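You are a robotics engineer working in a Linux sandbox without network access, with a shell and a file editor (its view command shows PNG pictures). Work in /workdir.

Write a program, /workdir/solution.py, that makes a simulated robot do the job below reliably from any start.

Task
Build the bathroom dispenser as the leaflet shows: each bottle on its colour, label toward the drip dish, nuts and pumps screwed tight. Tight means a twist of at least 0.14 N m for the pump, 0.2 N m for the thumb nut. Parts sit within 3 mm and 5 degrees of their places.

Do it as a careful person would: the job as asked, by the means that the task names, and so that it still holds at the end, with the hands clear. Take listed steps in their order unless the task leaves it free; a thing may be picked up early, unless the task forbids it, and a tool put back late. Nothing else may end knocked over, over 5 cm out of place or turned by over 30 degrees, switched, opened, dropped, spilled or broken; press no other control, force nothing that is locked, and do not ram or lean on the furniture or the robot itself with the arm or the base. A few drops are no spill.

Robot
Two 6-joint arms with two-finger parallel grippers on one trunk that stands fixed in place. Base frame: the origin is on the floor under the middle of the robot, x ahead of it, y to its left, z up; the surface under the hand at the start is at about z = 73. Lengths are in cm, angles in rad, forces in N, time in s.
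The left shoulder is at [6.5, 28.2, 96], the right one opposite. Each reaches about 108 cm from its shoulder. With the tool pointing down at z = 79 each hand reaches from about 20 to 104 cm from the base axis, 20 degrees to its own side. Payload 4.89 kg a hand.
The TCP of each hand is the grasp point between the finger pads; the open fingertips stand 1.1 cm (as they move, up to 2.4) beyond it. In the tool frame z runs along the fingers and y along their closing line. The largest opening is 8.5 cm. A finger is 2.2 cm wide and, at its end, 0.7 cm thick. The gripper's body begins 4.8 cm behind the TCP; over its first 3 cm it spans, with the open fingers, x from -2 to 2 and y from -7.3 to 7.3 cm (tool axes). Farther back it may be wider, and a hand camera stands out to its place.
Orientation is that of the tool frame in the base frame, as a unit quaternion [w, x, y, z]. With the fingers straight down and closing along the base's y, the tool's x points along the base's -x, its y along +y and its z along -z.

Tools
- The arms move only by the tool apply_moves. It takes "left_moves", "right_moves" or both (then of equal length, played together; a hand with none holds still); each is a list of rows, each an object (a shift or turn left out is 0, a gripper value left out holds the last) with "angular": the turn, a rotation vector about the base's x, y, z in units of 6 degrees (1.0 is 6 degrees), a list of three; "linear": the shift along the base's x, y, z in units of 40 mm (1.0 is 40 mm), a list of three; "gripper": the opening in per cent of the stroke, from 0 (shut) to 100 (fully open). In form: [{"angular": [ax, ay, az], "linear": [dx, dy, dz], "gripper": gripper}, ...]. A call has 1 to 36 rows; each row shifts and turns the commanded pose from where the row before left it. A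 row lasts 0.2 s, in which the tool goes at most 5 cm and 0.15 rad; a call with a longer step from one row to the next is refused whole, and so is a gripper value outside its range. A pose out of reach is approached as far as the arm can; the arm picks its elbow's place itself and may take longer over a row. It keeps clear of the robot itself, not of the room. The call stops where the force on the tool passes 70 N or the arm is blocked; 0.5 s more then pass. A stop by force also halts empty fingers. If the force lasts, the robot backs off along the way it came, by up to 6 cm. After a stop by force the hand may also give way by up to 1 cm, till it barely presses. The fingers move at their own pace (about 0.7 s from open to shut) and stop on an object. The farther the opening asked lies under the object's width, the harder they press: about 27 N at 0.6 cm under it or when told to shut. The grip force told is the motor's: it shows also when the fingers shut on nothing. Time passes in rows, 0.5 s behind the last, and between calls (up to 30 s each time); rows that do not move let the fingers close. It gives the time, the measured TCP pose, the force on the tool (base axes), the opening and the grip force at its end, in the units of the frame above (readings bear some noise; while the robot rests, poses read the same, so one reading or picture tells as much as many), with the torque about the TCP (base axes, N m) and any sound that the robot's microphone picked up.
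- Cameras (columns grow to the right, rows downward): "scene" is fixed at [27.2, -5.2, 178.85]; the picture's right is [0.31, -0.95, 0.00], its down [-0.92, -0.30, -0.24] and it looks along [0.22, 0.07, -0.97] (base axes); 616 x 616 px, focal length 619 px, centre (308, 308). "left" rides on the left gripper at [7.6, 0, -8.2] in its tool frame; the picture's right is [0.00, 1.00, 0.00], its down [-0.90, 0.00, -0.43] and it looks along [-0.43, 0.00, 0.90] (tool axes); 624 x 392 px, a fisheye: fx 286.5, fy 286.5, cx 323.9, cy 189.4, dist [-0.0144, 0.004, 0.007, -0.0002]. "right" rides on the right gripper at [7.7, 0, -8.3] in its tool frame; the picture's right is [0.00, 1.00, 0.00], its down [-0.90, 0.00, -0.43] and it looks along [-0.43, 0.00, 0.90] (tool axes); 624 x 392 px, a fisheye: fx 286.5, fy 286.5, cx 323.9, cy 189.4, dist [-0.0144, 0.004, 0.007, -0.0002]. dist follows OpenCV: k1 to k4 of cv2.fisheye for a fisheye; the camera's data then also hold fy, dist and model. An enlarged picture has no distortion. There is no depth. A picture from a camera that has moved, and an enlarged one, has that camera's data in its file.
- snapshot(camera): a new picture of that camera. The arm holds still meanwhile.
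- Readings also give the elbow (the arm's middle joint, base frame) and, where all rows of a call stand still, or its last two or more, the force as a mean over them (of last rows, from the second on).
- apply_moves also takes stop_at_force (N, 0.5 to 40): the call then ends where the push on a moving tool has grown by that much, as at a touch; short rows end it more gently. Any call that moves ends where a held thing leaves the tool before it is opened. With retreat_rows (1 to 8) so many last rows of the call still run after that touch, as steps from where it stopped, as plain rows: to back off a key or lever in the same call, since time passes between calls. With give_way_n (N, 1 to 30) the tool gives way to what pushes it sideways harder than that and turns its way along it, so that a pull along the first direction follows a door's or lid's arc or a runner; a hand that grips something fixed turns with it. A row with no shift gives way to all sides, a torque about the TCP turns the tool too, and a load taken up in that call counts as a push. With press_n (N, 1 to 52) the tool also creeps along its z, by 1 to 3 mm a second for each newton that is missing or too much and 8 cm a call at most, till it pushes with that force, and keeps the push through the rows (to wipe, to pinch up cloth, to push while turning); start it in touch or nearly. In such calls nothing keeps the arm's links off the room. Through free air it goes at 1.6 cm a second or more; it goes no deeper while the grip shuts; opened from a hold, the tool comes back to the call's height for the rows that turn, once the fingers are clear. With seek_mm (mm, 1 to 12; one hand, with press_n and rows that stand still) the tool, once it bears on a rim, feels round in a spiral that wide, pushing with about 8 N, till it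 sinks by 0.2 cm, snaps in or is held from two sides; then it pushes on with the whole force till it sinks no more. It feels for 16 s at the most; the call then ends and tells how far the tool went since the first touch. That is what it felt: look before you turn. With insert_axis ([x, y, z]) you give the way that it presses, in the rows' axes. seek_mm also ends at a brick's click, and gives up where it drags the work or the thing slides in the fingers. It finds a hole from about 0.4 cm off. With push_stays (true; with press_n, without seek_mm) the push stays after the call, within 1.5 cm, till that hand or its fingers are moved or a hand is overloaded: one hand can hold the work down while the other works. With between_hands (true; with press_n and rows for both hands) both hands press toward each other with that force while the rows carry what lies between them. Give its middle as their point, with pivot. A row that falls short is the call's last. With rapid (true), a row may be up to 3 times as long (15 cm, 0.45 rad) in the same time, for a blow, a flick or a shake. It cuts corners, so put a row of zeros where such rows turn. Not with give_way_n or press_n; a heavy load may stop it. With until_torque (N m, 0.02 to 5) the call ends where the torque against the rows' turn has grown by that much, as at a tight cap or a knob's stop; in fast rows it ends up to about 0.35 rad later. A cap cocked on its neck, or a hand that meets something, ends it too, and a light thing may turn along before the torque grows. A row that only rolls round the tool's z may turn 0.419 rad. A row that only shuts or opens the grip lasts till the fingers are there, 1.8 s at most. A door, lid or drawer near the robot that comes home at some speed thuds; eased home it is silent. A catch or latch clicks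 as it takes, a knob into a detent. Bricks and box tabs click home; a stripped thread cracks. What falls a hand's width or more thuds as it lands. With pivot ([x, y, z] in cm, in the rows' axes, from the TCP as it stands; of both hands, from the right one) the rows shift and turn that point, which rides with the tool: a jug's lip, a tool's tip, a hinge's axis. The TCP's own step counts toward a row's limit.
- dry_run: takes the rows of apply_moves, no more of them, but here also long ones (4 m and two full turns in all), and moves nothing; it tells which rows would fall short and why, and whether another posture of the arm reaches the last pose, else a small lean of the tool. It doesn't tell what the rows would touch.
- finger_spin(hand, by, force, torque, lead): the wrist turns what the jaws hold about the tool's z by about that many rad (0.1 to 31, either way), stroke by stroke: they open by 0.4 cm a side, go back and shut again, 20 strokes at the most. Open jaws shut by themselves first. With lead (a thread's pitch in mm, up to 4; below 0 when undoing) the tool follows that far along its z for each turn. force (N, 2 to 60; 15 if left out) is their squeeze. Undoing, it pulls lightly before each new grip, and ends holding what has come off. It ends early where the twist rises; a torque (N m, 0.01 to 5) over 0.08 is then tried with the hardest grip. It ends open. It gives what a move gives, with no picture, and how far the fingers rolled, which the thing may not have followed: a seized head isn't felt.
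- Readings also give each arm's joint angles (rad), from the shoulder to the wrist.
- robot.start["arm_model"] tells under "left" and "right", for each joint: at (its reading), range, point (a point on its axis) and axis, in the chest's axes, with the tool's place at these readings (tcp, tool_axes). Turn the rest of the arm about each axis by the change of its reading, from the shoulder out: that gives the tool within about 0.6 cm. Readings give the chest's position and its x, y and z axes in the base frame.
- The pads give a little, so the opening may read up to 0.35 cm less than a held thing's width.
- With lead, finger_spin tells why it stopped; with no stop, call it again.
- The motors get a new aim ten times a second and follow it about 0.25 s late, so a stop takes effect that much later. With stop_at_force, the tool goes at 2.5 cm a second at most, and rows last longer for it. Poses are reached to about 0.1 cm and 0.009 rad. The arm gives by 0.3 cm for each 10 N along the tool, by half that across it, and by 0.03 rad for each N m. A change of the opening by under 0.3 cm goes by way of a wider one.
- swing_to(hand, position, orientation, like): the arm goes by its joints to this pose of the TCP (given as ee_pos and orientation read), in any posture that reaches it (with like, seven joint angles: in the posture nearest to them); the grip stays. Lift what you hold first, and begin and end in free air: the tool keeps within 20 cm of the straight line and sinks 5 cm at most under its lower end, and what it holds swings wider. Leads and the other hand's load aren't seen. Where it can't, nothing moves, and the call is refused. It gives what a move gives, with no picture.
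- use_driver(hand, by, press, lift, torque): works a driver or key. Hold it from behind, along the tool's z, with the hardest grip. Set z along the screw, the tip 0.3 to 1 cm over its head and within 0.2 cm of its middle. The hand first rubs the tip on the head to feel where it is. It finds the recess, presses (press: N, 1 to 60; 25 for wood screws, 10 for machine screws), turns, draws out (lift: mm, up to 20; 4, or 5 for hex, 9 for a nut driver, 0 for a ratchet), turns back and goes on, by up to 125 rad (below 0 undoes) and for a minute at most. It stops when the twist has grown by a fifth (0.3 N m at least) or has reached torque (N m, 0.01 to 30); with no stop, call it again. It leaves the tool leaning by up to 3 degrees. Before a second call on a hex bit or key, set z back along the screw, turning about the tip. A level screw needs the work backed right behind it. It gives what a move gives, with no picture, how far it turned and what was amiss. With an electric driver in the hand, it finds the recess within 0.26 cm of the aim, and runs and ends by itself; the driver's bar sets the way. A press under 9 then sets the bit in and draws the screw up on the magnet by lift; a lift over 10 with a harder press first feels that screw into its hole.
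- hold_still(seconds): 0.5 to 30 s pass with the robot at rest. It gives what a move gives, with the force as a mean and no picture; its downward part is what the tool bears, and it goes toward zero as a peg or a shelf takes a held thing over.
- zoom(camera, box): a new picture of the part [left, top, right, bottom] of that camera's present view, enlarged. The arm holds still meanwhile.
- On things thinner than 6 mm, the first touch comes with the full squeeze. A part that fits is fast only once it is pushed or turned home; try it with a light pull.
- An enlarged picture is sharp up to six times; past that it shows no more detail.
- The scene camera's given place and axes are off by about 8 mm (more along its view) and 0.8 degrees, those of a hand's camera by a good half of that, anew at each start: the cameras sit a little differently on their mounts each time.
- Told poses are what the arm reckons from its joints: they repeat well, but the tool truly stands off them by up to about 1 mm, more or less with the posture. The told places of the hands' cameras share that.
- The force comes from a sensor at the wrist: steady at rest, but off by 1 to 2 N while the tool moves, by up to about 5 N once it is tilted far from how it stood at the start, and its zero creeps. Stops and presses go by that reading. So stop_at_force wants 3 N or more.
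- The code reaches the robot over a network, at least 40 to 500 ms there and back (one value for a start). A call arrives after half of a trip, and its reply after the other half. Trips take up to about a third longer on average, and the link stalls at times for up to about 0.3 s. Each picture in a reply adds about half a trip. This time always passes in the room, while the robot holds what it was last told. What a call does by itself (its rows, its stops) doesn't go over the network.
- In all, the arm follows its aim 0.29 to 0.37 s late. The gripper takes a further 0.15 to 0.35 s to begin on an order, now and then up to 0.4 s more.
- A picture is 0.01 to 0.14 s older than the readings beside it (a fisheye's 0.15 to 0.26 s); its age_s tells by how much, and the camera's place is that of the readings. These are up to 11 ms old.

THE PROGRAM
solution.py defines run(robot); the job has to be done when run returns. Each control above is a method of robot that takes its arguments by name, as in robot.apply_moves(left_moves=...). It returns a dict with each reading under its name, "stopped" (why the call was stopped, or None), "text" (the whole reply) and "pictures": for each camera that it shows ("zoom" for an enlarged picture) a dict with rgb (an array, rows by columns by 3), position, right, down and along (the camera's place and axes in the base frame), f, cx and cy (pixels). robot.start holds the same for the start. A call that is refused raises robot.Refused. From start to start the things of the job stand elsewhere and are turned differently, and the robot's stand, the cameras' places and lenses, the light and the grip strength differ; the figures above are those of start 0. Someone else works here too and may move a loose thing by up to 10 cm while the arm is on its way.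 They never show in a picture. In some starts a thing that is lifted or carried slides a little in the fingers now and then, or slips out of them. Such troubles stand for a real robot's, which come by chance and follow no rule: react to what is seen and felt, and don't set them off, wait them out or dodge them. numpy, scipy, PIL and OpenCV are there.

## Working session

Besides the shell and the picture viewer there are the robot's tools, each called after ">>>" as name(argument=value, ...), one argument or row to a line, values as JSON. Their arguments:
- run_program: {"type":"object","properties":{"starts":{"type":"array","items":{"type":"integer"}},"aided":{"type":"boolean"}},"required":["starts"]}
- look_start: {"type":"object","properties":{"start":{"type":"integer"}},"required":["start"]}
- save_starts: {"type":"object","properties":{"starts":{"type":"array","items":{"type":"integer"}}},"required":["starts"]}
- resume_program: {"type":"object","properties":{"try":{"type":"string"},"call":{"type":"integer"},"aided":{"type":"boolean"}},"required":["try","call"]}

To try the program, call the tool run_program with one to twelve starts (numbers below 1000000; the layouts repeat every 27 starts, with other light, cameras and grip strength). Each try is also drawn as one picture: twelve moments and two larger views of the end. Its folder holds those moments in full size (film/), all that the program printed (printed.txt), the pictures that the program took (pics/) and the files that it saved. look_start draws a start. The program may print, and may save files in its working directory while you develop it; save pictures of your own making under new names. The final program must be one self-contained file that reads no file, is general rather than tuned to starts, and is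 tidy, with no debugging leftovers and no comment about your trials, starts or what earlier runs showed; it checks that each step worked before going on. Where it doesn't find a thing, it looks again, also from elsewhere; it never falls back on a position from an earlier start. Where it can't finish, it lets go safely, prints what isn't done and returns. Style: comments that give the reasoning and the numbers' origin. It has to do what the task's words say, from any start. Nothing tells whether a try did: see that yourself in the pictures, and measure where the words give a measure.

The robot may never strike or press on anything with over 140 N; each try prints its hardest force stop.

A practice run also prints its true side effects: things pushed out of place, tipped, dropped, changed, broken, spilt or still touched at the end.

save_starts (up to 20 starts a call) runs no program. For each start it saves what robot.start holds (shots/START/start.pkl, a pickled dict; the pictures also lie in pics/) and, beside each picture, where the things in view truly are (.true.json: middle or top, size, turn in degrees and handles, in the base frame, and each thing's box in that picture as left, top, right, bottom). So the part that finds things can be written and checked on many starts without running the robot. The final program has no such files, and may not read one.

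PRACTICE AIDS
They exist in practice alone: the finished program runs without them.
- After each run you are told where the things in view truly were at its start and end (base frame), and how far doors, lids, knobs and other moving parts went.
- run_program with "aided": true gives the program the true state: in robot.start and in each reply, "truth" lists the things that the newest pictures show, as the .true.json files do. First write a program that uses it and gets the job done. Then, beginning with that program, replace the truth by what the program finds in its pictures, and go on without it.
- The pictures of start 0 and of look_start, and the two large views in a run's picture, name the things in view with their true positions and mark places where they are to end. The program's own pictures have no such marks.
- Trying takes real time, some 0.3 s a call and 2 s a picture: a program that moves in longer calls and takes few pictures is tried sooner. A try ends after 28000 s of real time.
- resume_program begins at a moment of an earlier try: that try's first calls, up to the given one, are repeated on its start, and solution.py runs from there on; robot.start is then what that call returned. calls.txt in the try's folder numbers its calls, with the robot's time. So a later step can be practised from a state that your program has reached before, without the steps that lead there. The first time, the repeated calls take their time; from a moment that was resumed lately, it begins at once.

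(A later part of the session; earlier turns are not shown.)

```bash
cd /workdir; cat src/e_find.py
```

```text
# ----------------------------------------------------------------------------
# Finding things
# ----------------------------------------------------------------------------
class Overhead:
    """Several views laid over each other on level planes: what truly lies at a plane's
    height falls together there, and all else smears out."""

    CELL = 0.2

    def __init__(self, views, low, high):
        self.views, self.low = views, np.array(low[:2], float)
        self.size = np.ceil((np.array(high[:2]) - self.low) / self.CELL).astype(int)
        self.fields = [self.level_edges(view) for view in views]
        self.layers = {}

    @staticmethod
    def level_edges(view):
        """Each edge as twice the heading that it would have if it were level."""
        angle, strength = view.gradient()
        v, u = np.indices(angle.shape, np.float32)
        c, s = np.cos(angle), np.sin(angle)
        normal = np.dstack([c, s, -(c * (u - view.centre[0]) + s * (v - view.centre[1])) / view.f])
        nx, ny = np.moveaxis(normal @ view.T[:2, :3].T, 2, 0)
        field = np.dstack([ny * ny - nx * nx, -2 * nx * ny]) * (strength / (nx * nx + ny * ny + 1e-9))[..., None]
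        return cv2.GaussianBlur(field.astype(np.float32), (0, 0), 1.5)

    def merge(self, images, z):
        """The mean of one image for each view on the plane at height z."""
        total, count = 0, 0.5  # the half counts against what one view alone claims
        for view, image in zip(self.views, images):
            H = view.homography(np.r_[self.low, z], self.CELL)
            warped = cv2.warpPerspective(np.dstack([image, view.free]), H, tuple(self.size),
                                         flags=cv2.INTER_LINEAR | cv2.WARP_INVERSE_MAP)
            total, count = total + warped[..., :-1], count + warped[..., -1:]
        return total / count

    def layer(self, z):
        if z not in self.layers:
            self.layers[z] = self.merge(self.fields, z)
        return self.layers[z]

    def peaks(self, score, apart, count):
        """The highest local maxima of a map, as (row, column)."""
        width = 2 * int(apart / self.CELL) + 1
        found = np.argwhere((score >= cv2.dilate(score, np.ones((width, width)))) & (score > 0.01))
        return found[np.argsort(-score[tuple(found.T)])[:count]]

    def place(self, peak):
        return self.low + self.CELL * peak[::-1]

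    def candidates(self, shape, rest, yaws, others, count):
        """The likeliest poses of a shape that rests like `rest`, turned to a yaw within a range."""
        P, tangent = carry(rest, shape.edges[:, :3]), shape.edges[:, 3:6] @ rest[:3, :3].T
        P = P + shape.edges[:, 6:] * unit(np.cross(tangent, EZ))
        keep = np.hypot(tangent[:, 0], tangent[:, 1]) > 0.4
        for solid in shape.at(rest):
            keep &= ~solid.hides(rest[:3, 3] + 1000 * EZ, P, 0.05) | (solid.distance(P + 0.3 * EZ) > 0.1)
        chosen = np.random.default_rng(0).permutation(np.flatnonzero(keep))[:90]
        P, twice = P[chosen], 2 * np.arctan2(tangent[chosen, 1], tangent[chosen, 0])
        radius = np.linalg.norm(P[:, :2], axis=1).max()
        pad = int(radius / self.CELL) + 2
        heights = np.round(P[:, 2] / 0.4) * 0.4
        layers = {z: cv2.split(cv2.copyMakeBorder(self.layer(z), *[pad] * 4, cv2.BORDER_CONSTANT))
                  for z in set(heights)}
        (w, h), best, best_yaw = self.size, np.zeros(self.size[::-1], np.float32), 0
        # In one step of yaw the farthest edge moves by 0.4 cm.
        for yaw in np.linspace(*yaws, int(np.radians(yaws[1] - yaws[0]) * radius / 0.4) + 1):
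            cells = np.rint(P[:, :2] @ turn(EZ, yaw)[:2, :2].T / self.CELL).astype(int) + pad
            score = np.zeros((h, w), np.float32)
            for (i, j), z, a in zip(cells, heights, twice + 2 * np.radians(yaw)):
                for channel, weight in zip(layers[z], (np.cos(a), np.sin(a))):
                    cv2.scaleAdd(channel[j:j + h, i:i + w], weight / len(P), score, score)
            best_yaw, best = np.where(score > best, yaw, best_yaw), np.maximum(score, best)
        poses = [upright(*self.place(peak), 0, best_yaw[tuple(peak)]) @ rest
                 for peak in self.peaks(best, 1.0, count + 25)]
        return [T for T in poses if not overlaps(shape, T, others)][:count]

    def bare_places(self, table, things):
        """Places 2 cm apart, and whether the table shows there with no edge, gap or strange thing."""
        places = np.c_[self.low + grid(*[np.arange(0, n * self.CELL, 2.0) for n in self.size])]
        places = np.c_[places, np.full(len(places), table)]
        plain, count = np.zeros(len(places)), np.zeros(len(places))
        for view in self.views:
            seen = view.sees(places + 0.2 * EZ, things, border=8)
            if seen.any():
                tone = view.read(view.tone, view.project(places[seen])[0]) - view.arm.grey
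                plain[seen] += (np.ptp(tone, axis=1) < 0.25) & (tone[:, 1] > -0.55)
                count += seen
        # Where a known part stands there is table too, once the part is gone.
        covered = clearance(places[:, None], things) < 1.5
        return places, covered | (plain > 0.7 * count)


class FallSearch(Overhead):
    """A part that has fallen may lie anyhow on anything. Poses are drawn by lot, let down till
    they touch, and rated by their colour and by the edges that no known part explains; the best
    climb to their peaks."""

    CELL, LAYERS = 0.3, 64

    def __init__(self, kind, views, low, high, parts, solids, table):
        super().__init__(views, low, high)
        self.shape = kind.shape
        self.origin, self.random = np.r_[self.low, table], np.random.default_rng(0)
        for view, field in zip(views, self.fields):
            for part in parts:
                uv, depth = view.project(outline(part.shape, part.T, view)[0])
                for point, radius in zip(np.rint(uv).astype(int).tolist(), 0.25 * view.f / depth):
                    cv2.circle(field, point, int(radius), (0, 0), -1)
        layers = [self.merge(self.fields, table + k * self.CELL) for k in range(self.LAYERS)]
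        self.volumes = {blur: np.stack([cv2.GaussianBlur(layer, (0, 0), blur / self.CELL) for layer in layers])
                        for blur in (0.5, 0.2)}
        masks = [np.float32(view.fresh * kind.looks_like(colours(view.tone - view.arm.grey))) for view in views]
        self.colour = np.stack([self.merge(masks, table + k * self.CELL)[..., 0] for k in range(self.LAYERS)])
        self.relief = np.full(self.size[::-1], table, np.float32)
        points = np.vstack([solid.skin(self.CELL) for solid in solids])
        np.maximum.at(self.relief, self.cells(points)[1:], points[:, 2])
        self.relief = cv2.erode(self.relief, np.ones((3, 3)))  # a part may lean right against a wall
        # Most poses are drawn where the views agree on an edge.
        odds = (np.linalg.norm(self.volumes[0.2], axis=3) * self.colour).max(0) ** 3
        self.odds = cv2.GaussianBlur(odds, (0, 0), 1 / self.CELL)

    def cells(self, points):
        index = np.clip((points - self.origin) / self.CELL + 0.5, 0, np.r_[self.size, self.LAYERS] - 1).astype(int)
        return index[..., 2], index[..., 1], index[..., 0]

    def float_height(self, poses, skin):
        """How far each pose is above what lies under it."""
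        points = carry_all(poses, skin)
        return (points[..., 2] - self.relief[self.cells(points)[1:]]).min(1)

    def rate(self, poses, edges, skin, blur):
        tangent = edges[:, 3:6] @ np.swapaxes(poses[:, :3, :3], 1, 2)
        x, y = tangent[..., 0], tangent[..., 1]
        points = carry_all(poses, edges[:, :3]) + edges[:, 6:] * unit(np.stack([y, -x, 0 * x], -1))
        values = self.volumes[blur][self.cells(points)]
        colour = self.colour[self.cells(carry_all(poses, skin))].mean(1)
        return (values[..., 0] * (x * x - y * y) + values[..., 1] * 2 * x * y).mean(1) * colour ** 3

    def draw(self, n):
        """Poses with any face up, most of them nearly level."""
        lean = self.random.normal(size=(n, 3)) * (1, 1, 0) * self.random.choice((0, 0.1, 0.5), (n, 1))
        R = (Rotation.from_rotvec(lean) * Rotation.from_rotvec(np.outer(self.random.uniform(0, 2 * np.pi, n), EZ))
             * Rotation.create_group("O")[self.random.integers(24, size=n)]).as_matrix()
        odds = self.odds.ravel().astype(float) + 1e-9
        row, column = np.divmod(self.random.choice(len(odds), n, p=odds / odds.sum()), self.size[0])
        middles = self.origin + self.CELL * np.c_[column, row, 0 * row]
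        return poses_from(middles - R @ self.shape.middle, R)

    def guesses(self, count):
        shape = self.shape
        edges, skin = self.random.permutation(shape.edges)[:70], self.random.permutation(shape.skin(1.5))[:50]
        best = []
        for _ in range(40):
            poses = self.draw(10000)
            poses[:, 2, 3] -= self.float_height(poses, skin)
            best.append(poses[np.argsort(-self.rate(poses, edges[:40], skin[:20], 0.5))[:8]])
        poses = np.concatenate(best)
        for scatter, blur in [(0.5, 0.5)] * 2 + [(0.3, 0.5)] * 2 + [(0.25, 0.2)] * 3 + [(0.12, 0.2)] * 3:
            tries = poses.repeat(30, 0)
            steps = self.random.normal(0, scatter, (len(tries), 6)) * (np.arange(len(tries)) % 30 > 0)[:, None]
            # A part turns about its long axis more freely than across it.
            R = tries[:, :3, :3] @ Rotation.from_rotvec(steps[:, :3] / shape.levers).as_matrix()
            tries = poses_from(carry_all(tries, shape.middle[None])[:, 0] + steps[:, 3:] - R @ shape.middle, R)
            astray = np.maximum(np.abs(self.float_height(tries, skin)) - 0.6, 0)
            rating = self.rate(tries, edges, skin, blur) / (1 + astray)
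            chosen = 30 * np.arange(len(poses)) + rating.reshape(-1, 30).argmax(1)
            poses, rating = tries[chosen], rating[chosen]
        found, middles = [], carry_all(poses, shape.middle[None])[:, 0]
        for i in np.argsort(-rating):
            if all(np.linalg.norm(middles[i] - middles[j]) > 0.5 + 0.12 * shape.radius for j in found):
                found.append(i)
        return list(poses[found[:count]])


def fit_fallen(shape, T, views, others):
    """Fit a part with all six freedoms, in each pose that its outline could be taken for."""
    if shape is PUMP:
        return fit_pump(T, views, others)
    turns = [np.eye(3)] if shape in (BAR, SLEEVE) else [np.eye(3), turn(EX, 180), turn(EY, 180)]
    if shape is NUT:  # it is about as tall as wide
        turns += [turn(EZ, spin) @ turn(EY, 90) for spin in range(0, 360, 45)]
    starts = [T @ shape.turned(R) for R in turns]
    if shape is BAR:  # its holes repeat
        starts += [T @ pose(y * EY) for y in (POCKET_Y[0], POCKET_Y[2])]
    fits = [fit_near(shape, start, views, (3, 3, 3, 0.3, 0.3, 0.3),
                     [(0, 0, 0, 0.4, 0.4, 0.5), (8, 8, 0, 0.1, 0.1, 0.2)], others) for start in starts]
    return max(fits, key=lambda found: merit(shape, found[0], views, others))


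def depths(shape, T, solids):
    """How far the points of a shape's surface are from other things; below 0 if inside them."""
    points = shape.skin(0.8)
    points = carry(T, points[points[:, 2] > -0.1])  # a pump's tube may well be inside its rack
    return clearance(points[:, None], solids, far=1.0)


def overlaps(shape, T, solids):
    """Whether a good share of the shape would lie in or right on other things."""
    return (depths(shape, T, solids) < 0.05).mean() > 0.45


def best_views(shape, T, views, others=(), count=6):
    """The views that show most of the shape, and largest."""
    points = carry(T, shape.edges[::max(1, len(shape.edges) // 24), :3])
    near = [s for s in others if s.distance(T[:3, 3]) < 25]
    worth = np.array([view.sees(points, near).mean() ** 2 * view.f / np.linalg.norm(view.eye - T[:3, 3])
                      for view in views])
    return [views[i] for i in np.argsort(-worth)[:count] if worth[i] > 0.15 * worth.max()]


def colours(tones):
    """From tones less the table's: log of red and of blue over green, and log brightness."""
    r, g, b = np.moveaxis(tones, -1, 0)
    return np.stack([r - g, b - g, (r + g + b) / 3], -1)


def colour_at(points, views, solids=()):
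    """The median colour of surface points."""
    tones = []
    for view in views:
        seen = view.sees(points)
        for solid in solids:
            if seen.any():
                seen[seen] = ~solid.hides(view.eye, points[seen], -0.05)
        if seen.any():
            tones.append(view.read(view.tone, view.project(points[seen])[0]) - view.arm.grey)
    return np.median(colours(np.vstack(tones)), axis=0) if tones else np.full(3, np.nan)


def colour_of(shape, T, views, others=()):
    # A pump is known by its collar; its tube is pale.
    points = shape.solids[0].skin(0.5) if shape is PUMP else shape.skin(0.6)
    return colour_at(carry(T, points), views, [*shape.at(T), *others])


def label_evidence(T, views, others):
    """For the four sides of a bottle, from -x on round z: how much print each shows (nan if unseen)."""
    patch = grid([-2.32], span(1.7, 0.1), 5.5 + span(3.3, 0.1))
    evidence = np.full(4, np.nan)
    for side in range(4):
        face = T @ upright(0, 0, 0, 90 * side)
        points, marks = carry(face, patch), []
        for view in views:
            sight = view.eye - points.mean(0)
            facing = -unit(sight) @ face[:3, 0]
            sharpness = facing * view.f / np.linalg.norm(sight)
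            # The print needs some 4 px per cm across the slant.
            if facing > 0.25 and sharpness > 4 and view.sees(points[::23], others).mean() > 0.95:
                tone = view.read(view.tone, view.project(points)[0]).reshape(35, -1, 3).mean(2)
                fine = cv2.GaussianBlur(tone, (0, 0), 1.0) - cv2.GaussianBlur(tone, (0, 0), 4.0)
                marks.append((sharpness, np.abs(fine[5:-5, 8:-8]).mean()))
        if marks:
            evidence[side] = np.median([mark for _, mark in sorted(marks)[-3:]])
    return evidence


class PumpSearch:
    """Pumps come to rest in any attitude, so they are sought in space: first a black lump,
    then the direction in which a tube leaves it, then the spout."""

    TUBE = np.outer(np.linspace(-8.3, -1.0, 8), EZ)
    BODY = np.array([(0, 0, 0.5), (0, 0, 1.3), (0, 0, 3.5), (0, 0, 4.1)])

    def __init__(self, overhead, table):
        self.overhead, self.table, self.maps = overhead, table, {}
        self.random = np.random.default_rng(0)
        darks = []
        for view in overhead.views:
            px = view.f / max(view.eye[2] - table, 15)  # pixels per cm, roughly
            tone = view.tone - view.arm.grey
            # The black plastic is under 0.45 of the table's brightness in every channel.
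            dark = np.clip((-0.55 - tone.max(2)) / 0.25, 0, 1).astype(np.float32) * view.free
            angle, strength = view.gradient()
            lines = np.dstack([-np.cos(2 * angle), -np.sin(2 * angle)]) * strength[..., None]
            # A tube is a narrow streak, paler than the ground on both its sides.
            width = 2 * int(0.5 * px) + 1
            streak = cv2.morphologyEx(tone.min(2), cv2.MORPH_TOPHAT,
                                      cv2.getStructuringElement(cv2.MORPH_ELLIPSE, (width, width)))
            streak = cv2.dilate(np.clip(streak / 0.1 - 0.3, 0, 1) * (1 - dark), np.ones((5, 5)))
            self.maps[view] = np.dstack([
                cv2.GaussianBlur(dark, (0, 0), 0.25 * px),
                cv2.GaussianBlur(lines * streak[..., None], (0, 0), 0.25 * px),
                view.free]).astype(np.float32)
            small, large = (cv2.GaussianBlur(dark, (0, 0), r * px) for r in (0.8, 2.5))
            darks.append(np.dstack([dark, np.maximum(small - large, 0) * view.free]))
        heights = table + np.arange(1.0, 16, 1.0)
        stack, self.seeds = np.array([overhead.merge(darks, z) for z in heights]), []
        # One measure is the better beside the gap between the tables, the other against the floor.
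        for lumps in (np.array([self.short(layer) for layer in stack[..., 0]]), stack[..., 1]):
            for peak in overhead.peaks(lumps.max(0), 1.5, 30):
                seed = np.r_[overhead.place(peak), heights[lumps[:, peak[0], peak[1]].argmax()]]
                if all(np.linalg.norm(seed - other) > 1.2 for other in self.seeds):
                    self.seeds.append(seed)

    @staticmethod
    def short(dark):
        """What is dark for less than 8 cm each way."""
        n = int(8 / Overhead.CELL)
        rest = [cv2.morphologyEx(dark, cv2.MORPH_TOPHAT, np.ones(size)) for size in ((1, n), (n, 1))]
        return cv2.GaussianBlur(np.minimum(*rest), (0, 0), 0.8 / Overhead.CELL)

    def rate(self, poses, views):
        points = carry_all(poses, np.vstack([self.TUBE, self.BODY]))
        n = len(self.TUBE)
        total, count = 0, 0.3
        for view in views:
            uv = view.project(points)[0]
            values = view.read(self.maps[view], uv, cv2.BORDER_CONSTANT)
            d = uv[:, n - 1] - uv[:, 0]
            twice = 2 * np.arctan2(d[:, 1], d[:, 0])[:, None]
            tube = values[:, :n, 1] * np.cos(twice) + values[:, :n, 2] * np.sin(twice)
            total = total + np.c_[np.minimum(2.5 * tube, 1), values[:, n:, 0]]
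            count = count + values[..., 3]
        mean = total / count
        sunk = np.maximum(self.table - points[:, 0, 2], 0)
        return mean[:, :n].mean(1) * mean[:, n:].mean(1) ** 2 - sunk

    def poses(self, middles, axes, along):
        """Poses whose axis passes through each middle, which lies `along` above the collar's rim."""
        z = unit(axes)
        x = unit(np.cross(z, (0.53, 0.71, 0.46)))
        return poses_from(middles - along * z, np.stack([x, np.cross(z, x), z], 2))

    def guess(self, seed, views):
        """The best pose near a lump, by a random search that closes in, and its rating."""
        n = 3000
        poses = self.poses(seed + self.random.normal(0, 0.3, (n, 3)), self.random.normal(size=(n, 3)),
                           self.random.uniform(0.5, 3.8, (n, 1)))
        for scatter in (0.5, 0.35, 0.2, 0.1):
            best = poses[np.argsort(-self.rate(poses, views))[:12]].repeat(40, 0)
            n = len(best)
            poses = self.poses(best[:, :3, 3] + self.random.normal(0, scatter, (n, 3)),
                               best[:, :3, 2] + self.random.normal(0, scatter / 6, (n, 3)), 0)
        rating = self.rate(poses, views)
        return poses[rating.argmax()], rating.max()

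    def guesses(self, others):
        """Poses and ratings for all the lumps, the best first."""
        found = []
        for seed in self.seeds:
            views = [view for view in self.overhead.views if view.sees(seed[None] + 0.8 * EZ, others)[0]]
            views.sort(key=lambda view: np.linalg.norm(view.eye - seed))
            if len(views) > 1 and clearance(seed[None, None], others)[0] > 0.3:
                found.append(self.guess(seed, views[:7]))
        return sorted(found, key=lambda guess: -guess[1])


def turn_spout(T, views, others):
    """The pump turned about its axis to where the pictures show the spout."""
    def borne_out(spin):
        scans = scan_all(SPOUT, T @ upright(0, 0, 0, spin), views, 0.3, others)
        return sum((scan.match(np.zeros(scan.count), 0.12)[1] - 0.3).sum() for scan in scans)

    return T @ upright(0, 0, 0, max(range(0, 360, 8), key=borne_out))


def fit_pump(T, views, others):
    """First the place of collar and head, then the tube's direction, then the spout's."""
    for _ in range(2):
        for shape, search in ((PUMP_TOP, (0, 0, 0, 0.9, 0.9, 0.9)), (PUMP_BODY, (11, 11, 0, 0.1, 0.1, 0.1)),
                              (PUMP_BODY, (1.5, 1.5, 0, 0.2, 0.2, 0.2))):
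            T, share = fit(shape, T, views, (4, 4, 0, 0.4, 0.4, 0.5), search, others, T[:3, :3])
        if not 0.35 < share < 0.6:  # in between, a second round from the better start may help
            break
    T = turn_spout(T, views, others)
    return fit(PUMP, T, views, (2, 2, 8, 0.2, 0.2, 0.2), None, others, T[:3, :3])


def calibrate(base, views, arms):
    """Find both cameras' mounts and both arms' offsets from views of the base; return its pose.

    The base is fitted in each view alone, which tells which edges of that picture are its
    outline. One base pose and the arms' errors then have to explain all these edges.
    """
    # The base's shift and yaw; then for each arm the errors that the robot's description gives.
    prior = np.r_[5, 5, 2, 0.1, np.tile([0.02] * 3 + [1.0] * 3 + [0.07] * 3, 2)]

    def apply(x):
        for arm, errors in zip(arms, x[4:].reshape(2, 9)):
            arm.mount, arm.offset = nudged(np.eye(4), errors[:6]), errors[6:].copy()
        return nudged(base, np.r_[0, 0, x[3], x[:3]])

    def misfit(x):
        T = apply(x)
        return np.concatenate([((view.project(carry(T, marks))[0] - uv) * weights).sum(1)
                               for view, marks, uv, weights in seen] + [x / prior])

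    x = np.zeros(len(prior))
    for search in ((0, 0, 0, 1.6, 1.6, 1.6), (0, 0, 0, 0.6, 0.6, 0), (0, 0, 0, 0.4, 0.4, 0), None):
        T, seen = apply(x), []
        for view in views:
            F, share = fit(BASE, T, [view], np.ones(6), search)
            scan = Scan(BASE, F, view, 0.2)
            if share > 0.4 and scan.count > 400:
                offset, trust = scan.match(np.zeros(scan.count), 0.05)
                # Neighbouring samples share their errors, so each counts as 4 px off.
                seen.append((view, carry(inverse(F), scan.P), view.project(scan.P)[0] + offset[:, None] * scan.across,
                             np.sqrt(trust)[:, None] * scan.across / 4))
        x = least_squares(misfit, x, loss="soft_l1", x_scale=prior).x
    if any(sum(view.arm is arm for view, *_ in seen) < 4 for arm in arms):
        raise Trouble("the cameras did not see enough of the base")
    return apply(x)
```

```bash
cd /workdir; sed -n 1,250p src/f_scene.py
```

```text
# ----------------------------------------------------------------------------
# What is on the table
# ----------------------------------------------------------------------------
Grasp = collections.namedtuple("Grasp", "T width cost")  # T: the tool in the part's frame


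def grasps(width, places, spins, leans, insets, cost=0.0, top=np.eye(3)):
    """Grasps that close on a place in the part, which lies `inset` behind the fingertips.

    The fingers point down the z of the frame `top`, leaned about their closing line and spun
    about that z. Earlier places and insets are the better ones.
    """
    return [Grasp(pose(place, top @ turn(EZ, spin) @ turn(EY, lean) @ DOWN) @ pose((0, 0, inset - fingertip(width))),
                  width, cost + 0.25 * i + 0.25 * j + abs(wrap(lean)) / 60)
            for i, place in enumerate(places) for j, inset in enumerate(insets)
            for spin in spins for lean in leans]


def edgeways(width, x, places, z):
    """Grasps of a long, flat part from either of its long sides, across its thickness."""
    return [grasp for side in (-1, 1) for grasp in grasps(
        width, [(side * x, y, z) for y in places], (-90, 90), (0, -30, 30, -60, 60), (1.2, 0.6), 1.5, turn(EY, side * 90))]


class Kind:
    """A sort of thing: its model, how many there are, and how to know and to hold it.

    `rests` has the poses over the table in which it may be found, the usual one first, each
    with the range of yaws that look different. `bounds` are those of its colour.
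    """

    def __init__(self, name, shape, count, rests, bounds, holds=()):
        self.name, self.shape, self.count, self.rests, self.grasps = name, shape, count, rests, holds
        self.bounds = np.array(bounds, float).T

    def looks_like(self, colour):
        """False only if the colour was seen and is wrong."""
        return ~((colour < self.bounds[0]) | (colour > self.bounds[1])).any(-1)


def lying(shape, height, spin=0.0, tilt=90.0):
    R = turn(EY, tilt) @ turn(EZ, spin)
    return pose(height * EZ - (R @ shape.middle) * (1, 1, 0), R)


PALE = ((-0.15, 0.15), (-0.3, 0.2), (-0.6, 0.6))
BRASS = ((-0.05, 0.5), (-1.0, -0.1), (-1.0, 0.6))
WOOD = ((0.03, 0.7), (-0.8, 0.1), (-1.3, 0.3))
BLACK = ((-0.2, 0.2), (-0.3, 0.35), (-2.5, -0.4))
ANY_COLOUR = ((-2, 2), (-2, 2), (-1.2, 1))
KINDS = {kind.name: kind for kind in (
    Kind("leaflet", LEAFLET, 1, [(pose(), (-30, 30))], PALE),
    Kind("rack", RACK, 1, [(pose(), (0, 180))], WOOD),
    Kind("bar", BAR, 1, [(upright(0, 0, STAND_HEIGHT), (-90, 90)), (pose(), (-90, 90))], BRASS,
         grasps(4.2, [(0, y, 0.4) for y in (0, 1.5, -1.5, 3, -3)], (-90, 90), (0, -10, 10), (0.7, 0.25))
         + grasps(4.2, [(0, y, 0.4) for y in (0, 5, -5, 9, -9)], (-90, 90), range(-75, 76, 25), (0.7, 0.25), 2.0)
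         + edgeways(BAR_THICKNESS, 1.3, (3, -3, 9, -9), 0.4)),
    Kind("bottle", BOTTLE, 3, [(pose(), (0, 90)), (lying(BOTTLE, 2.3), (0, 360))], ANY_COLOUR,
         grasps(4.6, [(0, 0, 9.2), (0, 0, 8.0)], range(0, 360, 90), range(-60, 61, 15), (1.5,))
         + grasps(4.6, [(0, 0, z) for z in (5, 2.5, 8)], range(0, 360, 90), range(-135, 136, 15), (1.0,), 2.0)
         + grasps(2.4, [(0, 0, 11.6)], range(0, 360, 15), (0, -15, 15, -45, 45, -90, 90), (0.9,), 2.0)),
    Kind("sleeve", SLEEVE, 2,
         [(upright(0, 0, BOARD_HEIGHT), (0, 0)), (lying(SLEEVE, 0.875), (0, 180)), (pose(), (0, 0))], WOOD,
         grasps(1.75, [(0, 0, 9.0)], range(0, 360, 15), (0, -20, 20, -45, 45, -60, 60), (1.5, 0.4, -0.1))
         + grasps(1.75, [(0, 0, 4), (0, 0, 1.5)], range(0, 360, 15), (-120, -90, -60, 60, 90, 120), (0.6, 0.2), 1.0)),
    Kind("dish", DISH, 1,
         [(pose(), (0, 180)), (lying(DISH, 1.8), (0, 360)), (lying(DISH, 1.8, tilt=180), (0, 180))], PALE,
         grasps(3.6, [(0, y, 1.4) for y in (0, 1.5, -1.5, 3, -3, 4.5, -4.5, 6, -6)], (-90, 90),
                (0, -12, 12, -25, 25), (0.5, 0.2, -0.1))
         + grasps(3.6, [(0, y, 0.9) for y in (3, -3, 6, -6, 0)], (-90, 90), range(-180, 180, 20), (0.5, 0.0), 2.0)
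         + edgeways(1.8, 1.5, (3, -3, 6, -6, 0), 0.9)),
    Kind("pump", PUMP, 3, [(lying(PUMP, 1.7, spin, 97), (0, 360)) for spin in (90, -90, 135, -135, 180)], BLACK,
         grasps(PUMP_WIDTH, [(0, 0, 0.95), (0, 0, 1.2)], range(0, 360, 6), (0, *range(-155, 156, 10)), (0.85, 0.6))
         + grasps(0.52, np.outer((-2.5, -4, -5.5), EZ), range(0, 360, 12), range(60, 121, 15), (0.6, 0.3), 1.5)),
    Kind("nut", NUT, 2,
         [(pose(), (0, 0)), (lying(NUT, 1.32), (0, 360)), (lying(NUT, 1.74, tilt=180), (0, 0))], BRASS,
         grasps(NUT_WIDTH, [(0, 0, 0.75)], range(0, 360, 15), (0, -10, 10, -20, 20, -32, 32, *range(45, 316, 15)),
                (0.5, 0.25, 0.0, -0.25))))}

SEEN = 0.42  # true fits have 0.5 to 0.9 of their outline borne out, false ones under 0.35
PRINTED = 0.014  # a label's print gives evidence of 0.02 to 0.05, a blank side about 0.004
BLANKET = 18.0  # what has not been looked at is taken to be this tall


class Part:
    def __init__(self, kind, T, views):
        self.kind, self.shape, self.T, self.views = kind, kind.shape, T, views
        self.in_hand = self.width = None  # its pose in the tool frame, and the grip's width
        self.placed = False
        self.pocket = None  # for a bottle: the pocket of its colour
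        self.sure = False  # whether its attitude is beyond doubt
        self.labelled = False  # for a bottle: whether its label has been found

    @property
    def solids(self):
        return self.shape.at(self.T)

    @property
    def middle(self):
        return carry(self.T, self.shape.middle)

    @property
    def hold(self):
        return Grasp(inverse(self.in_hand), self.width, 0)


class Scene:
    """The robot's picture of the table, and the ways to bring it up to date."""

    # The area that is searched, round the base: as far as the table and the arms allow.
    LOW, HIGH = np.array([-26, -54, 0]), np.array([34, 50, 0])

    def __init__(self, robot):
        self.robot, self.readings = robot, robot.start
        self.table = 73.0  # as the robot's description says; calibration refines it
        self.base = self.pocket_colours = self.bare = None
        self.parts, self.fixtures, self.hints, self.views = [], [], [], []
        self.first_views, self.first_places = [], []
        self.seat = None  # the place that is to be filled next
        self.searching, self.left_for_later = False, 0
        self.unseen = [box((25, 150), (-200, 200), (0, self.table + BLANKET))]
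        self.arms = left, right = Arm(self, "left"), Arm(self, "right")
        left.other, right.other = right, left

    def things(self, *without):
        solids = [] if self.base is None else BASE.at(self.base)
        return solids + self.fixtures + [solid for part in self.parts for solid in part.solids
                                         if part not in without and part.in_hand is None]

    def ground(self):
        # While a part is sought, it may stand anywhere: a bottle on the base is 15 cm tall.
        return [box((20, 150), (-200, 200), (0, self.table + 15 * self.searching)), *self.unseen]

    def loose(self, kind=None):
        return [part for part in self.parts
                if part.kind.grasps and not part.placed and kind in (None, part.kind)]

    # -- getting started --
    def find_base(self):
        for arm in self.arms:
            arm.straight(raised(arm.tool, max(self.table + 38 - arm.tool[2, 3], 0.1)), 4.0, opening=FULL_OPENING)
        for x, y in ((62, 10), (72, 0), (52, 25), (75, 25)):
            for arm in self.arms:
                target = np.array([x, arm.side * y, self.table])
                arm.other.park()
                try:
                    arm.travel(arm.viewpoint(target, 50, -15 * arm.side, 72))
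                except Trouble:
                    continue
                view = arm.shoot()
                guesses = Overhead([view], target - 30, target + 30).candidates(
                    BASE, upright(0, 0, self.table), (-45, 45), [], 3)
                # The camera may sit over 1 cm off along its view, hence the search in height.
                T, share = max((fit(BASE, T, [view], (0, 0, 2, 1, 1, 1), (0, 0, 1.5, 0.4, 0.4, 1.5))
                                for T in guesses), key=lambda found: found[1], default=(None, 0))
                if share > 0.52:  # a fit that is one pocket off gets up to 0.5
                    self.base = shifted(T, (self.table - T[2, 3]) * EZ)
                    return
        raise Trouble("the base is nowhere to be seen")

    def tour(self, arm, stops):
        """A wide picture from each stop: (place relative to the base, distance, azimuth, elevation)."""
        views = []
        for place, distance, azimuth, elevation in stops:
            # Out of reach from straight above, a place is seen at a slant.
            for slant in (0, 10, 20, 30):
                T = arm.viewpoint(self.base[:3, 3] + place, distance + 0.2 * slant, azimuth, elevation - slant)
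                if arm.route(arm.tool, T, FULL_OPENING):
                    arm.travel(T, FULL_OPENING, exact=False)
                    views.append(arm.shoot())
                    break
        return views

    def sweep(self, arm, turned=0):
        """Views that cover the arm's half of the table, each spot from several sides."""
        return self.tour(arm, [((x, arm.side * y, 0), 42, -arm.side * turned, 84)
                               for x, y in ((-5, 15), (17, 15), (17, 37), (-5, 37))])

    def survey(self):
        self.find_base()
        close, wide = [], []
        # Yaw parts the camera's sideways error from the base's place, and slant its error along the view.
        for arm in sorted(self.arms, key=lambda arm: abs(arm.tool[1, 3])):
            arm.other.park()
            close += self.tour(arm, [((0, 0, 4), distance, -arm.side * azimuth, elevation)
                                     for distance, azimuth, elevation in
                                     ((36, 90, 65), (42, 40, 50), (38, 0, 85), (36, -60, 70), (40, -100, 80))])
            wide += self.sweep(arm)
            tones = np.vstack([view.tone[::8, ::8].reshape(-1, 3) for view in close + wide if view.arm is arm])
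            arm.grey = np.median(tones[tones[:, 1] > np.median(tones[:, 1])], axis=0)  # the paler half is table
        # The wide views show the base off their middle, which parts its yaw from the camera's roll.
        self.base = calibrate(self.base, close + wide, self.arms)
        self.table = self.base[2, 3]
        self.pocket_colours = [colour_at(carry(self.base, grid(ROW_X + span(1.5, 0.5), y + span(1.5, 0.5), [PLATE])),
                                         close, BASE.at(self.base)) for y in POCKET_Y]
        low, high = self.base[:3, 3] + self.LOW, self.base[:3, 3] + self.HIGH
        self.views = self.first_views = close + wide
        overhead = self.update(self.views, low, high)
        self.first_places = [(part.kind, part.T) for part in self.loose()]
        self.unseen = [box((25, 150), y, (0, self.table + BLANKET)) for y in ((-200, low[1] - 4), (high[1] + 6, 200))]
        # The holders stay when the parts are taken off them.
        sleeves = [part.T[:3, 3] for part in self.loose(KINDS["sleeve"]) if tilt_of(part.T) < 10]
        if len(sleeves) == 2:
            board = upright(*np.mean(sleeves, axis=0), heading(sleeves[1] - sleeves[0]))
            self.fixtures += [solid.at(board) for solid in BOARD]
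        for part in self.loose(KINDS["bar"]):
            if part.T[2, 3] > self.table + STAND_HEIGHT / 2:
                self.fixtures += [solid.at(part.T) for solid in STAND]
        places, bare = overhead.bare_places(self.table, self.things())
        self.bare = places[bare]
        # The next workplace begins in the area's left margin; its things are up to 12 cm tall.
        self.unseen += [box((x - 1.5, x + 1.5), (y - 1.5, y + 1.5), (0, z + 13))
                        for x, y, z in places[~bare] if y > high[1] - 5]

    # -- keeping up to date --
    def refit(self, part, views):
        """Check a resting part against new views; True if it is still there, None if they can't tell."""
        others = self.things(part)
        views = best_views(part.shape, part.T, views, others)
        shown = sum(len(outline(part.shape, part.T, view, others)[0]) for view in views)
        if shown < 0.2 * len(part.shape.edges):
            return None
        tip = 1.5 if part.kind.name == "pump" else 0
        T, share = fit_near(part.shape, part.T, views, (tip, tip, 2, 0.12, 0.12, 0.05), [(0, 0, 0, 0.5, 0.5, 0)], others)
        if share < SEEN or not part.kind.looks_like(colour_of(part.shape, T, views, others)):
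            return False
        # It rests as high as before; the rest is the camera's error.
        part.T = raised(T, part.T[2, 3] - T[2, 3])
        return True

    def check(self, views):
        """Forget the loose parts that are no longer where they were; tell whether there were any."""
        gone = [part for part in self.loose() if part.in_hand is None and self.refit(part, views) is False]
        for part in gone:
            self.forget(part)
        return bool(gone)

    def forget(self, part):
        self.parts.remove(part)
        self.hints.insert(0, (part.kind, part.middle))

    def missing(self, kind):
        return kind.count - sum(part.kind is kind for part in self.parts)

    def bears(self, shape, T):
        """Whether a part at this pose rests on something, and is not sunk into it."""
        solids = self.things() + [box((20, 150), (-200, 200), (0, self.table))]
        # The models have no holes, so necks, posts and pegs seem to sink in a little.
```

```bash
cd /workdir; sed -n 251,500p src/f_scene.py
```

```text
        return (clearance(carry(T, shape.skin(0.6))[None], solids)[0] < 0.8
                and (depths(shape, T, solids) < -0.3).mean() < 0.12)

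    def admit(self, kind, T, share, views):
        """Take a fitted candidate as a part if it has the colour and is in nothing else's place."""
        others = self.things()
        shown = sum(len(outline(kind.shape, T, view, others)[0]) for view in views)
        if share < SEEN or self.missing(kind) <= 0 or shown < 0.4 * len(kind.shape.edges):
            return
        colour = colour_of(kind.shape, T, views, others)
        if np.isnan(colour).any() or not kind.looks_like(colour) or overlaps(kind.shape, T, others):
            return
        if self.bare is not None and not self.bears(kind.shape, T):
            return
        part = Part(kind, T, self.views)
        # At the outset all but the pumps stand the right way up; what turns up later may have fallen.
        part.sure = self.bare is None and kind.name != "pump" and tilt_of(T) < 1
        if kind.name == "bottle":
            # With its shaded sides and its label a bottle shows 0.7 of its pocket's tint.
            part.pocket = int(np.argmin([np.linalg.norm((colour - 0.7 * c)[:2]) for c in self.pocket_colours]))
            if any(other.pocket == part.pocket for other in self.parts):
                return
        self.parts.append(part)

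    def update(self, views, low, high, kinds=KINDS.values()):
        """Look for all that is missing in an area, the large things first: they hide the small."""
        overhead = Overhead(views, low, high)
        # At the outset the usual poses go first; later on all compete.
        for rests in (slice(1), slice(1, None)) if self.bare is None else (slice(None),):
            for kind in kinds:
                if self.missing(kind) and kind.shape is not PUMP:
                    self.choose(kind, self.resting(kind, kind.rests[rests], overhead))
                elif self.missing(kind) and not rests.start:
                    self.seek_pumps(overhead)
        return overhead

    def resting(self, kind, rests, overhead):
        """Fitted candidates in the kind's resting poses, each with its support and its views."""
        others, found = self.things(), []
        for rest, yaws in rests:
            for T in overhead.candidates(kind.shape, raised(rest, self.table), yaws, others, kind.count + 3):
                views = best_views(kind.shape, T, overhead.views, others)
                found.append((*fit(kind.shape, T, views, (0, 0, 3, 0.3, 0.3, 0.05), (0, 0, 1.5, 0.25, 0.25, 0), others), views))
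        return found

    def choose(self, kind, found):
        others = self.things()
        for T, share, views in sorted(found, key=lambda f: -merit(kind.shape, f[0], f[2], others)):
            self.admit(kind, T, share, views)

    def seek_moved(self, kind, pairs, low, high):
        """Look for a kind in any pose, in what has changed between pairs of pictures."""
        # It may also have come back to where it was.
        places = [solid for other, T in self.first_places if other is kind for solid in kind.shape.at(T)]
        changes = [new.changes_since(old, self.table, places) for new, old in pairs]
        others = self.things()
        search = FallSearch(kind, changes, low, high, self.parts, others, self.table)
        found = self.resting(kind, kind.rests, search)
        for T in search.guesses(6) + ([self.seat.T] if self.seat and self.seat.kind is kind else []):
            views = best_views(kind.shape, T, changes, others)
            found.append((*fit_fallen(kind.shape, T, views, others), views))
        self.choose(kind, found)

    def seek_pumps(self, overhead):
        kind = KINDS["pump"]
        guesses = PumpSearch(overhead, self.table).guesses(self.things())[:10]
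        # A pump that stands on the rack shows no tube, but its round head.
        on_rack = overhead.candidates(PUMP_BODY, upright(0, 0, self.table + RACK_HEIGHT), (0, 0), self.things(), 15)
        on_rack = [T for T in on_rack if clearance(T[None, None, :3, 3], self.things())[0] < 1.5][:5]
        for T, rating in sorted(guesses + [(T, 0.2) for T in on_rack], key=lambda guess: -guess[1]):
            others = self.things()
            if not self.missing(kind) or rating < 0.03 or clearance(carry(T, [[0.9 * EZ]]), others)[0] < 0.6:
                continue
            views = best_views(PUMP, T, overhead.views, others)
            T, share = fit_pump(T, views, others)
            # A true pump rests on something and has a black collar.
            if self.bears(PUMP, T) and kind.looks_like(colour_of(PUMP, T, views, others)):
                if share > 0.5 and len(views) > 1:
                    self.admit(kind, T, share, views)
                elif share > 0.3:
                    self.hints.append((kind, T[:3, 3]))

    def look_round(self, points, radius, count=3, distance=30.0, without=(), along=None):
        """Views of some points, by the arm that is nearer: from directions well apart, or along one."""
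        target, views = points.mean(0), []
        things = self.things(*without)
        arms = sorted(self.arms, key=lambda arm: (arm.load is not None, -arm.side * (target[1] - self.base[1, 3])))
        for arm in arms:
            arm.other.park()
            while len(views) < count:
                facing = heading(-arm.tool[:3, 0])
                options = [arm.viewpoint(target, distance + extra, azimuth, elevation, face)
                           for azimuth in range(0, 360, 45) for elevation in (78, 60, 45)
                           for face in (facing, 0, -60 * arm.side) for extra in (0, 8)]
                scored = []
                for T in itertools.compress(options, arm.posture(options)[0]):
                    eye = (T @ arm.camera)[:3, 3]
                    hidden = np.any([solid.hides(eye, points, 0.1) for solid in things], axis=0).mean()
                    apart = min([angle_between(eye - target, view.eye - target) for view in views] + [40])
                    if along is not None:
                        apart = 90 - 2 * angle_between(target - eye, along)
                    scored.append((3 * hidden - apart / 40 + np.dot(gap(arm.tool, T), (0.006, 0.004)), T))
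                scored.sort(key=lambda option: option[0])
                T = next((T for _, T in scored[:40] if arm.route(arm.tool, T, FULL_OPENING)), None)
                if T is None:
                    break
                arm.travel(T, FULL_OPENING if arm.load is None else None, exact=False)
                views.append(arm.shoot(target, radius))
            if len(views) >= count:
                break
        return views

    def watch(self, arm, part, T):
        """Views of a part in or under a hand, by that hand and from the other's parking place.

        Told poses are off by 1 mm and more, so each view is set right on what has been built.
        """
        arm.other.park()
        built = joined((BASE, self.base), *[(p.shape, p.T) for p in self.parts if p.placed and p is not part])
        others = [solid for p in self.loose() if p is not part for solid in p.solids] + self.fixtures + part.shape.at(T)
        middle, views = carry(T, part.shape.middle), []
        for camera in (arm, arm.other):
            view = camera.shoot(middle, max(part.shape.radius + 2, 9))
            if len(outline(built, np.eye(4), view, others)[0]) > 150:
                shift, share = fit(built, np.eye(4), [view], (0, 0, 0, 0.1, 0.1, 0.1), (0, 0, 0, 0.15, 0.15, 0.15), others)
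                view.told = shifted(view.told, -shift[:3, 3] * (share > SEEN))
            views.append(view)
        return views

    def revisit(self, earlier, low, high):
        """Take some of the first pictures again, and look in them for what is missing."""
        pairs = []
        for old in sorted(earlier, key=self.first_views.index):
            arm = old.arm
            arm.other.park()
            if arm.route(arm.tool, old.tool, FULL_OPENING):
                arm.travel(old.tool, FULL_OPENING, exact=False)
                if np.less(gap(arm.tool, old.tool), (0.5, 1.5)).all():
                    pairs.append((arm.shoot(), old))
        self.views = [new for new, _ in pairs]
        self.check(self.views)
        for kind in KINDS.values():
            if kind.shape is PUMP and self.missing(kind) and pairs:
                self.seek_pumps(Overhead(self.views, low, high))
            if kind.grasps and self.missing(kind) and pairs:
                self.seek_moved(kind, pairs, low, high)

    def has_moved(self, kind):
        """Whether all of a kind were in the first pictures, so that one that is missing has moved."""
        return sum(other is kind for other, _ in self.first_places) == kind.count

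    def search_near(self, kind, place):
        # Someone may have moved a thing by 10 cm, and a dropped one rolls.
        place, chosen = np.r_[place[:2], max(place[2], self.table + 3)], []
        points = place + grid(span(12, 4), span(12, 4), [0])
        for _ in range(5):
            chosen.append(max((view for view in self.first_views if view not in chosen), key=lambda view: (
                view.sees(points, self.things()).mean() + 0.2 * all(view.arm is other.arm for other in chosen)
                + min([angle_between(view.eye - place, other.eye - place) for other in chosen] + [25]) / 80)))
        if any(other is kind for other, _ in self.first_places):
            self.revisit(chosen, place - 24, place + 24)
        if self.missing(kind) and (kind.shape is PUMP or not self.has_moved(kind)):
            self.views = self.look_round(place[None], 22, 4, 36)
            self.check(self.views)
            self.update(self.views, place - 20, place + 20, [kind])

    def search_everywhere(self, turned):
        low, high = self.base[:3, 3] + self.LOW, self.base[:3, 3] + self.HIGH
        if turned:
            self.views = []
            for arm in self.arms:
                arm.other.park()
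                self.views += self.sweep(arm, turned) + self.tour(arm, [((2, 0, 0), 40, 0, 75)])
            self.check(self.views)
            self.update(self.views, low, high)
        elif any(self.missing(kind) and self.has_moved(kind) for kind in KINDS.values()):
            self.revisit(self.first_views, low, high)

    def search(self, found):
        """Seek whatever is missing, as it may be in the way: where it was last or was half seen,
        then everywhere, as at first and from new sides. `found` tells whether what is needed now is there."""
        for turned in (0, 40, -40, None):
            for _ in range(4):
                self.hints = [hint for hint in self.hints if self.missing(hint[0])]
                if self.hints:
                    self.search_near(*self.hints.pop(0))
            self.hints = []
            # What these searches did not show may lie under something, and is left for later.
            lacking = sum(self.missing(kind) for kind in KINDS.values())
            if turned is None or (found() and lacking <= self.left_for_later):
                self.left_for_later = lacking
                return
            self.search_everywhere(turned)

    def find(self, kind, pocket=None):
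        """The loose parts of a kind."""
        def wanted():
            return [part for part in self.loose(kind) if part.pocket == pocket]

        self.searching = True
        try:
            self.search(wanted)
        finally:
            self.searching = False
        if not wanted():
            raise Failure(f"no {kind.name} is to be found")
        return wanted()

    def inspect(self, part):
        """Make sure of what the grasp depends on: the attitude, and a bottle's label."""
        if not part.sure:
            points = carry(part.T, np.outer((0.9, 3.8, -3), EZ) if part.shape is PUMP else part.shape.skin(4.0))
            views = self.look_round(points, min(part.shape.radius + 3, 14), without=[part])
            T, share = fit_fallen(part.shape, part.T, views, self.things(part))
            if share < SEEN:
                self.forget(part)
                raise Trouble(f"the {part.kind.name} is not where it seemed to be")
            part.T, part.views, part.sure = T, part.views + views, True
        if part.shape is BOTTLE and not part.labelled:
            self.read_label(part)

    def read_label(self, part):
        """Turn the bottle's frame so that its label is on -x. Sides that cannot be seen are guessed at."""
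        others = self.things(part)
        evidence = label_evidence(part.T, part.views, others)
        for side in range(4):
            if (evidence > PRINTED).sum() == 1 or (evidence < PRINTED).sum() == 3:
                break
            face = part.T @ upright(0, 0, 0, 90 * side)
            if not evidence[side] < PRINTED and face[2, 0] < 0.5:
                views = self.look_round(carry(face, grid([-2.5], (-1.5, 1.5), (3, 8))), 8, 1, along=face[:3, 0])
                if self.refit(part, views) is False:
                    self.forget(part)
                    raise Trouble("the bottle is not where it was")
                part.views = part.views + views
                evidence = label_evidence(part.T, part.views, others)
        part.T = part.T @ upright(0, 0, 0, 90 * np.nan_to_num(evidence, nan=PRINTED).argmax())
        part.labelled = True
```

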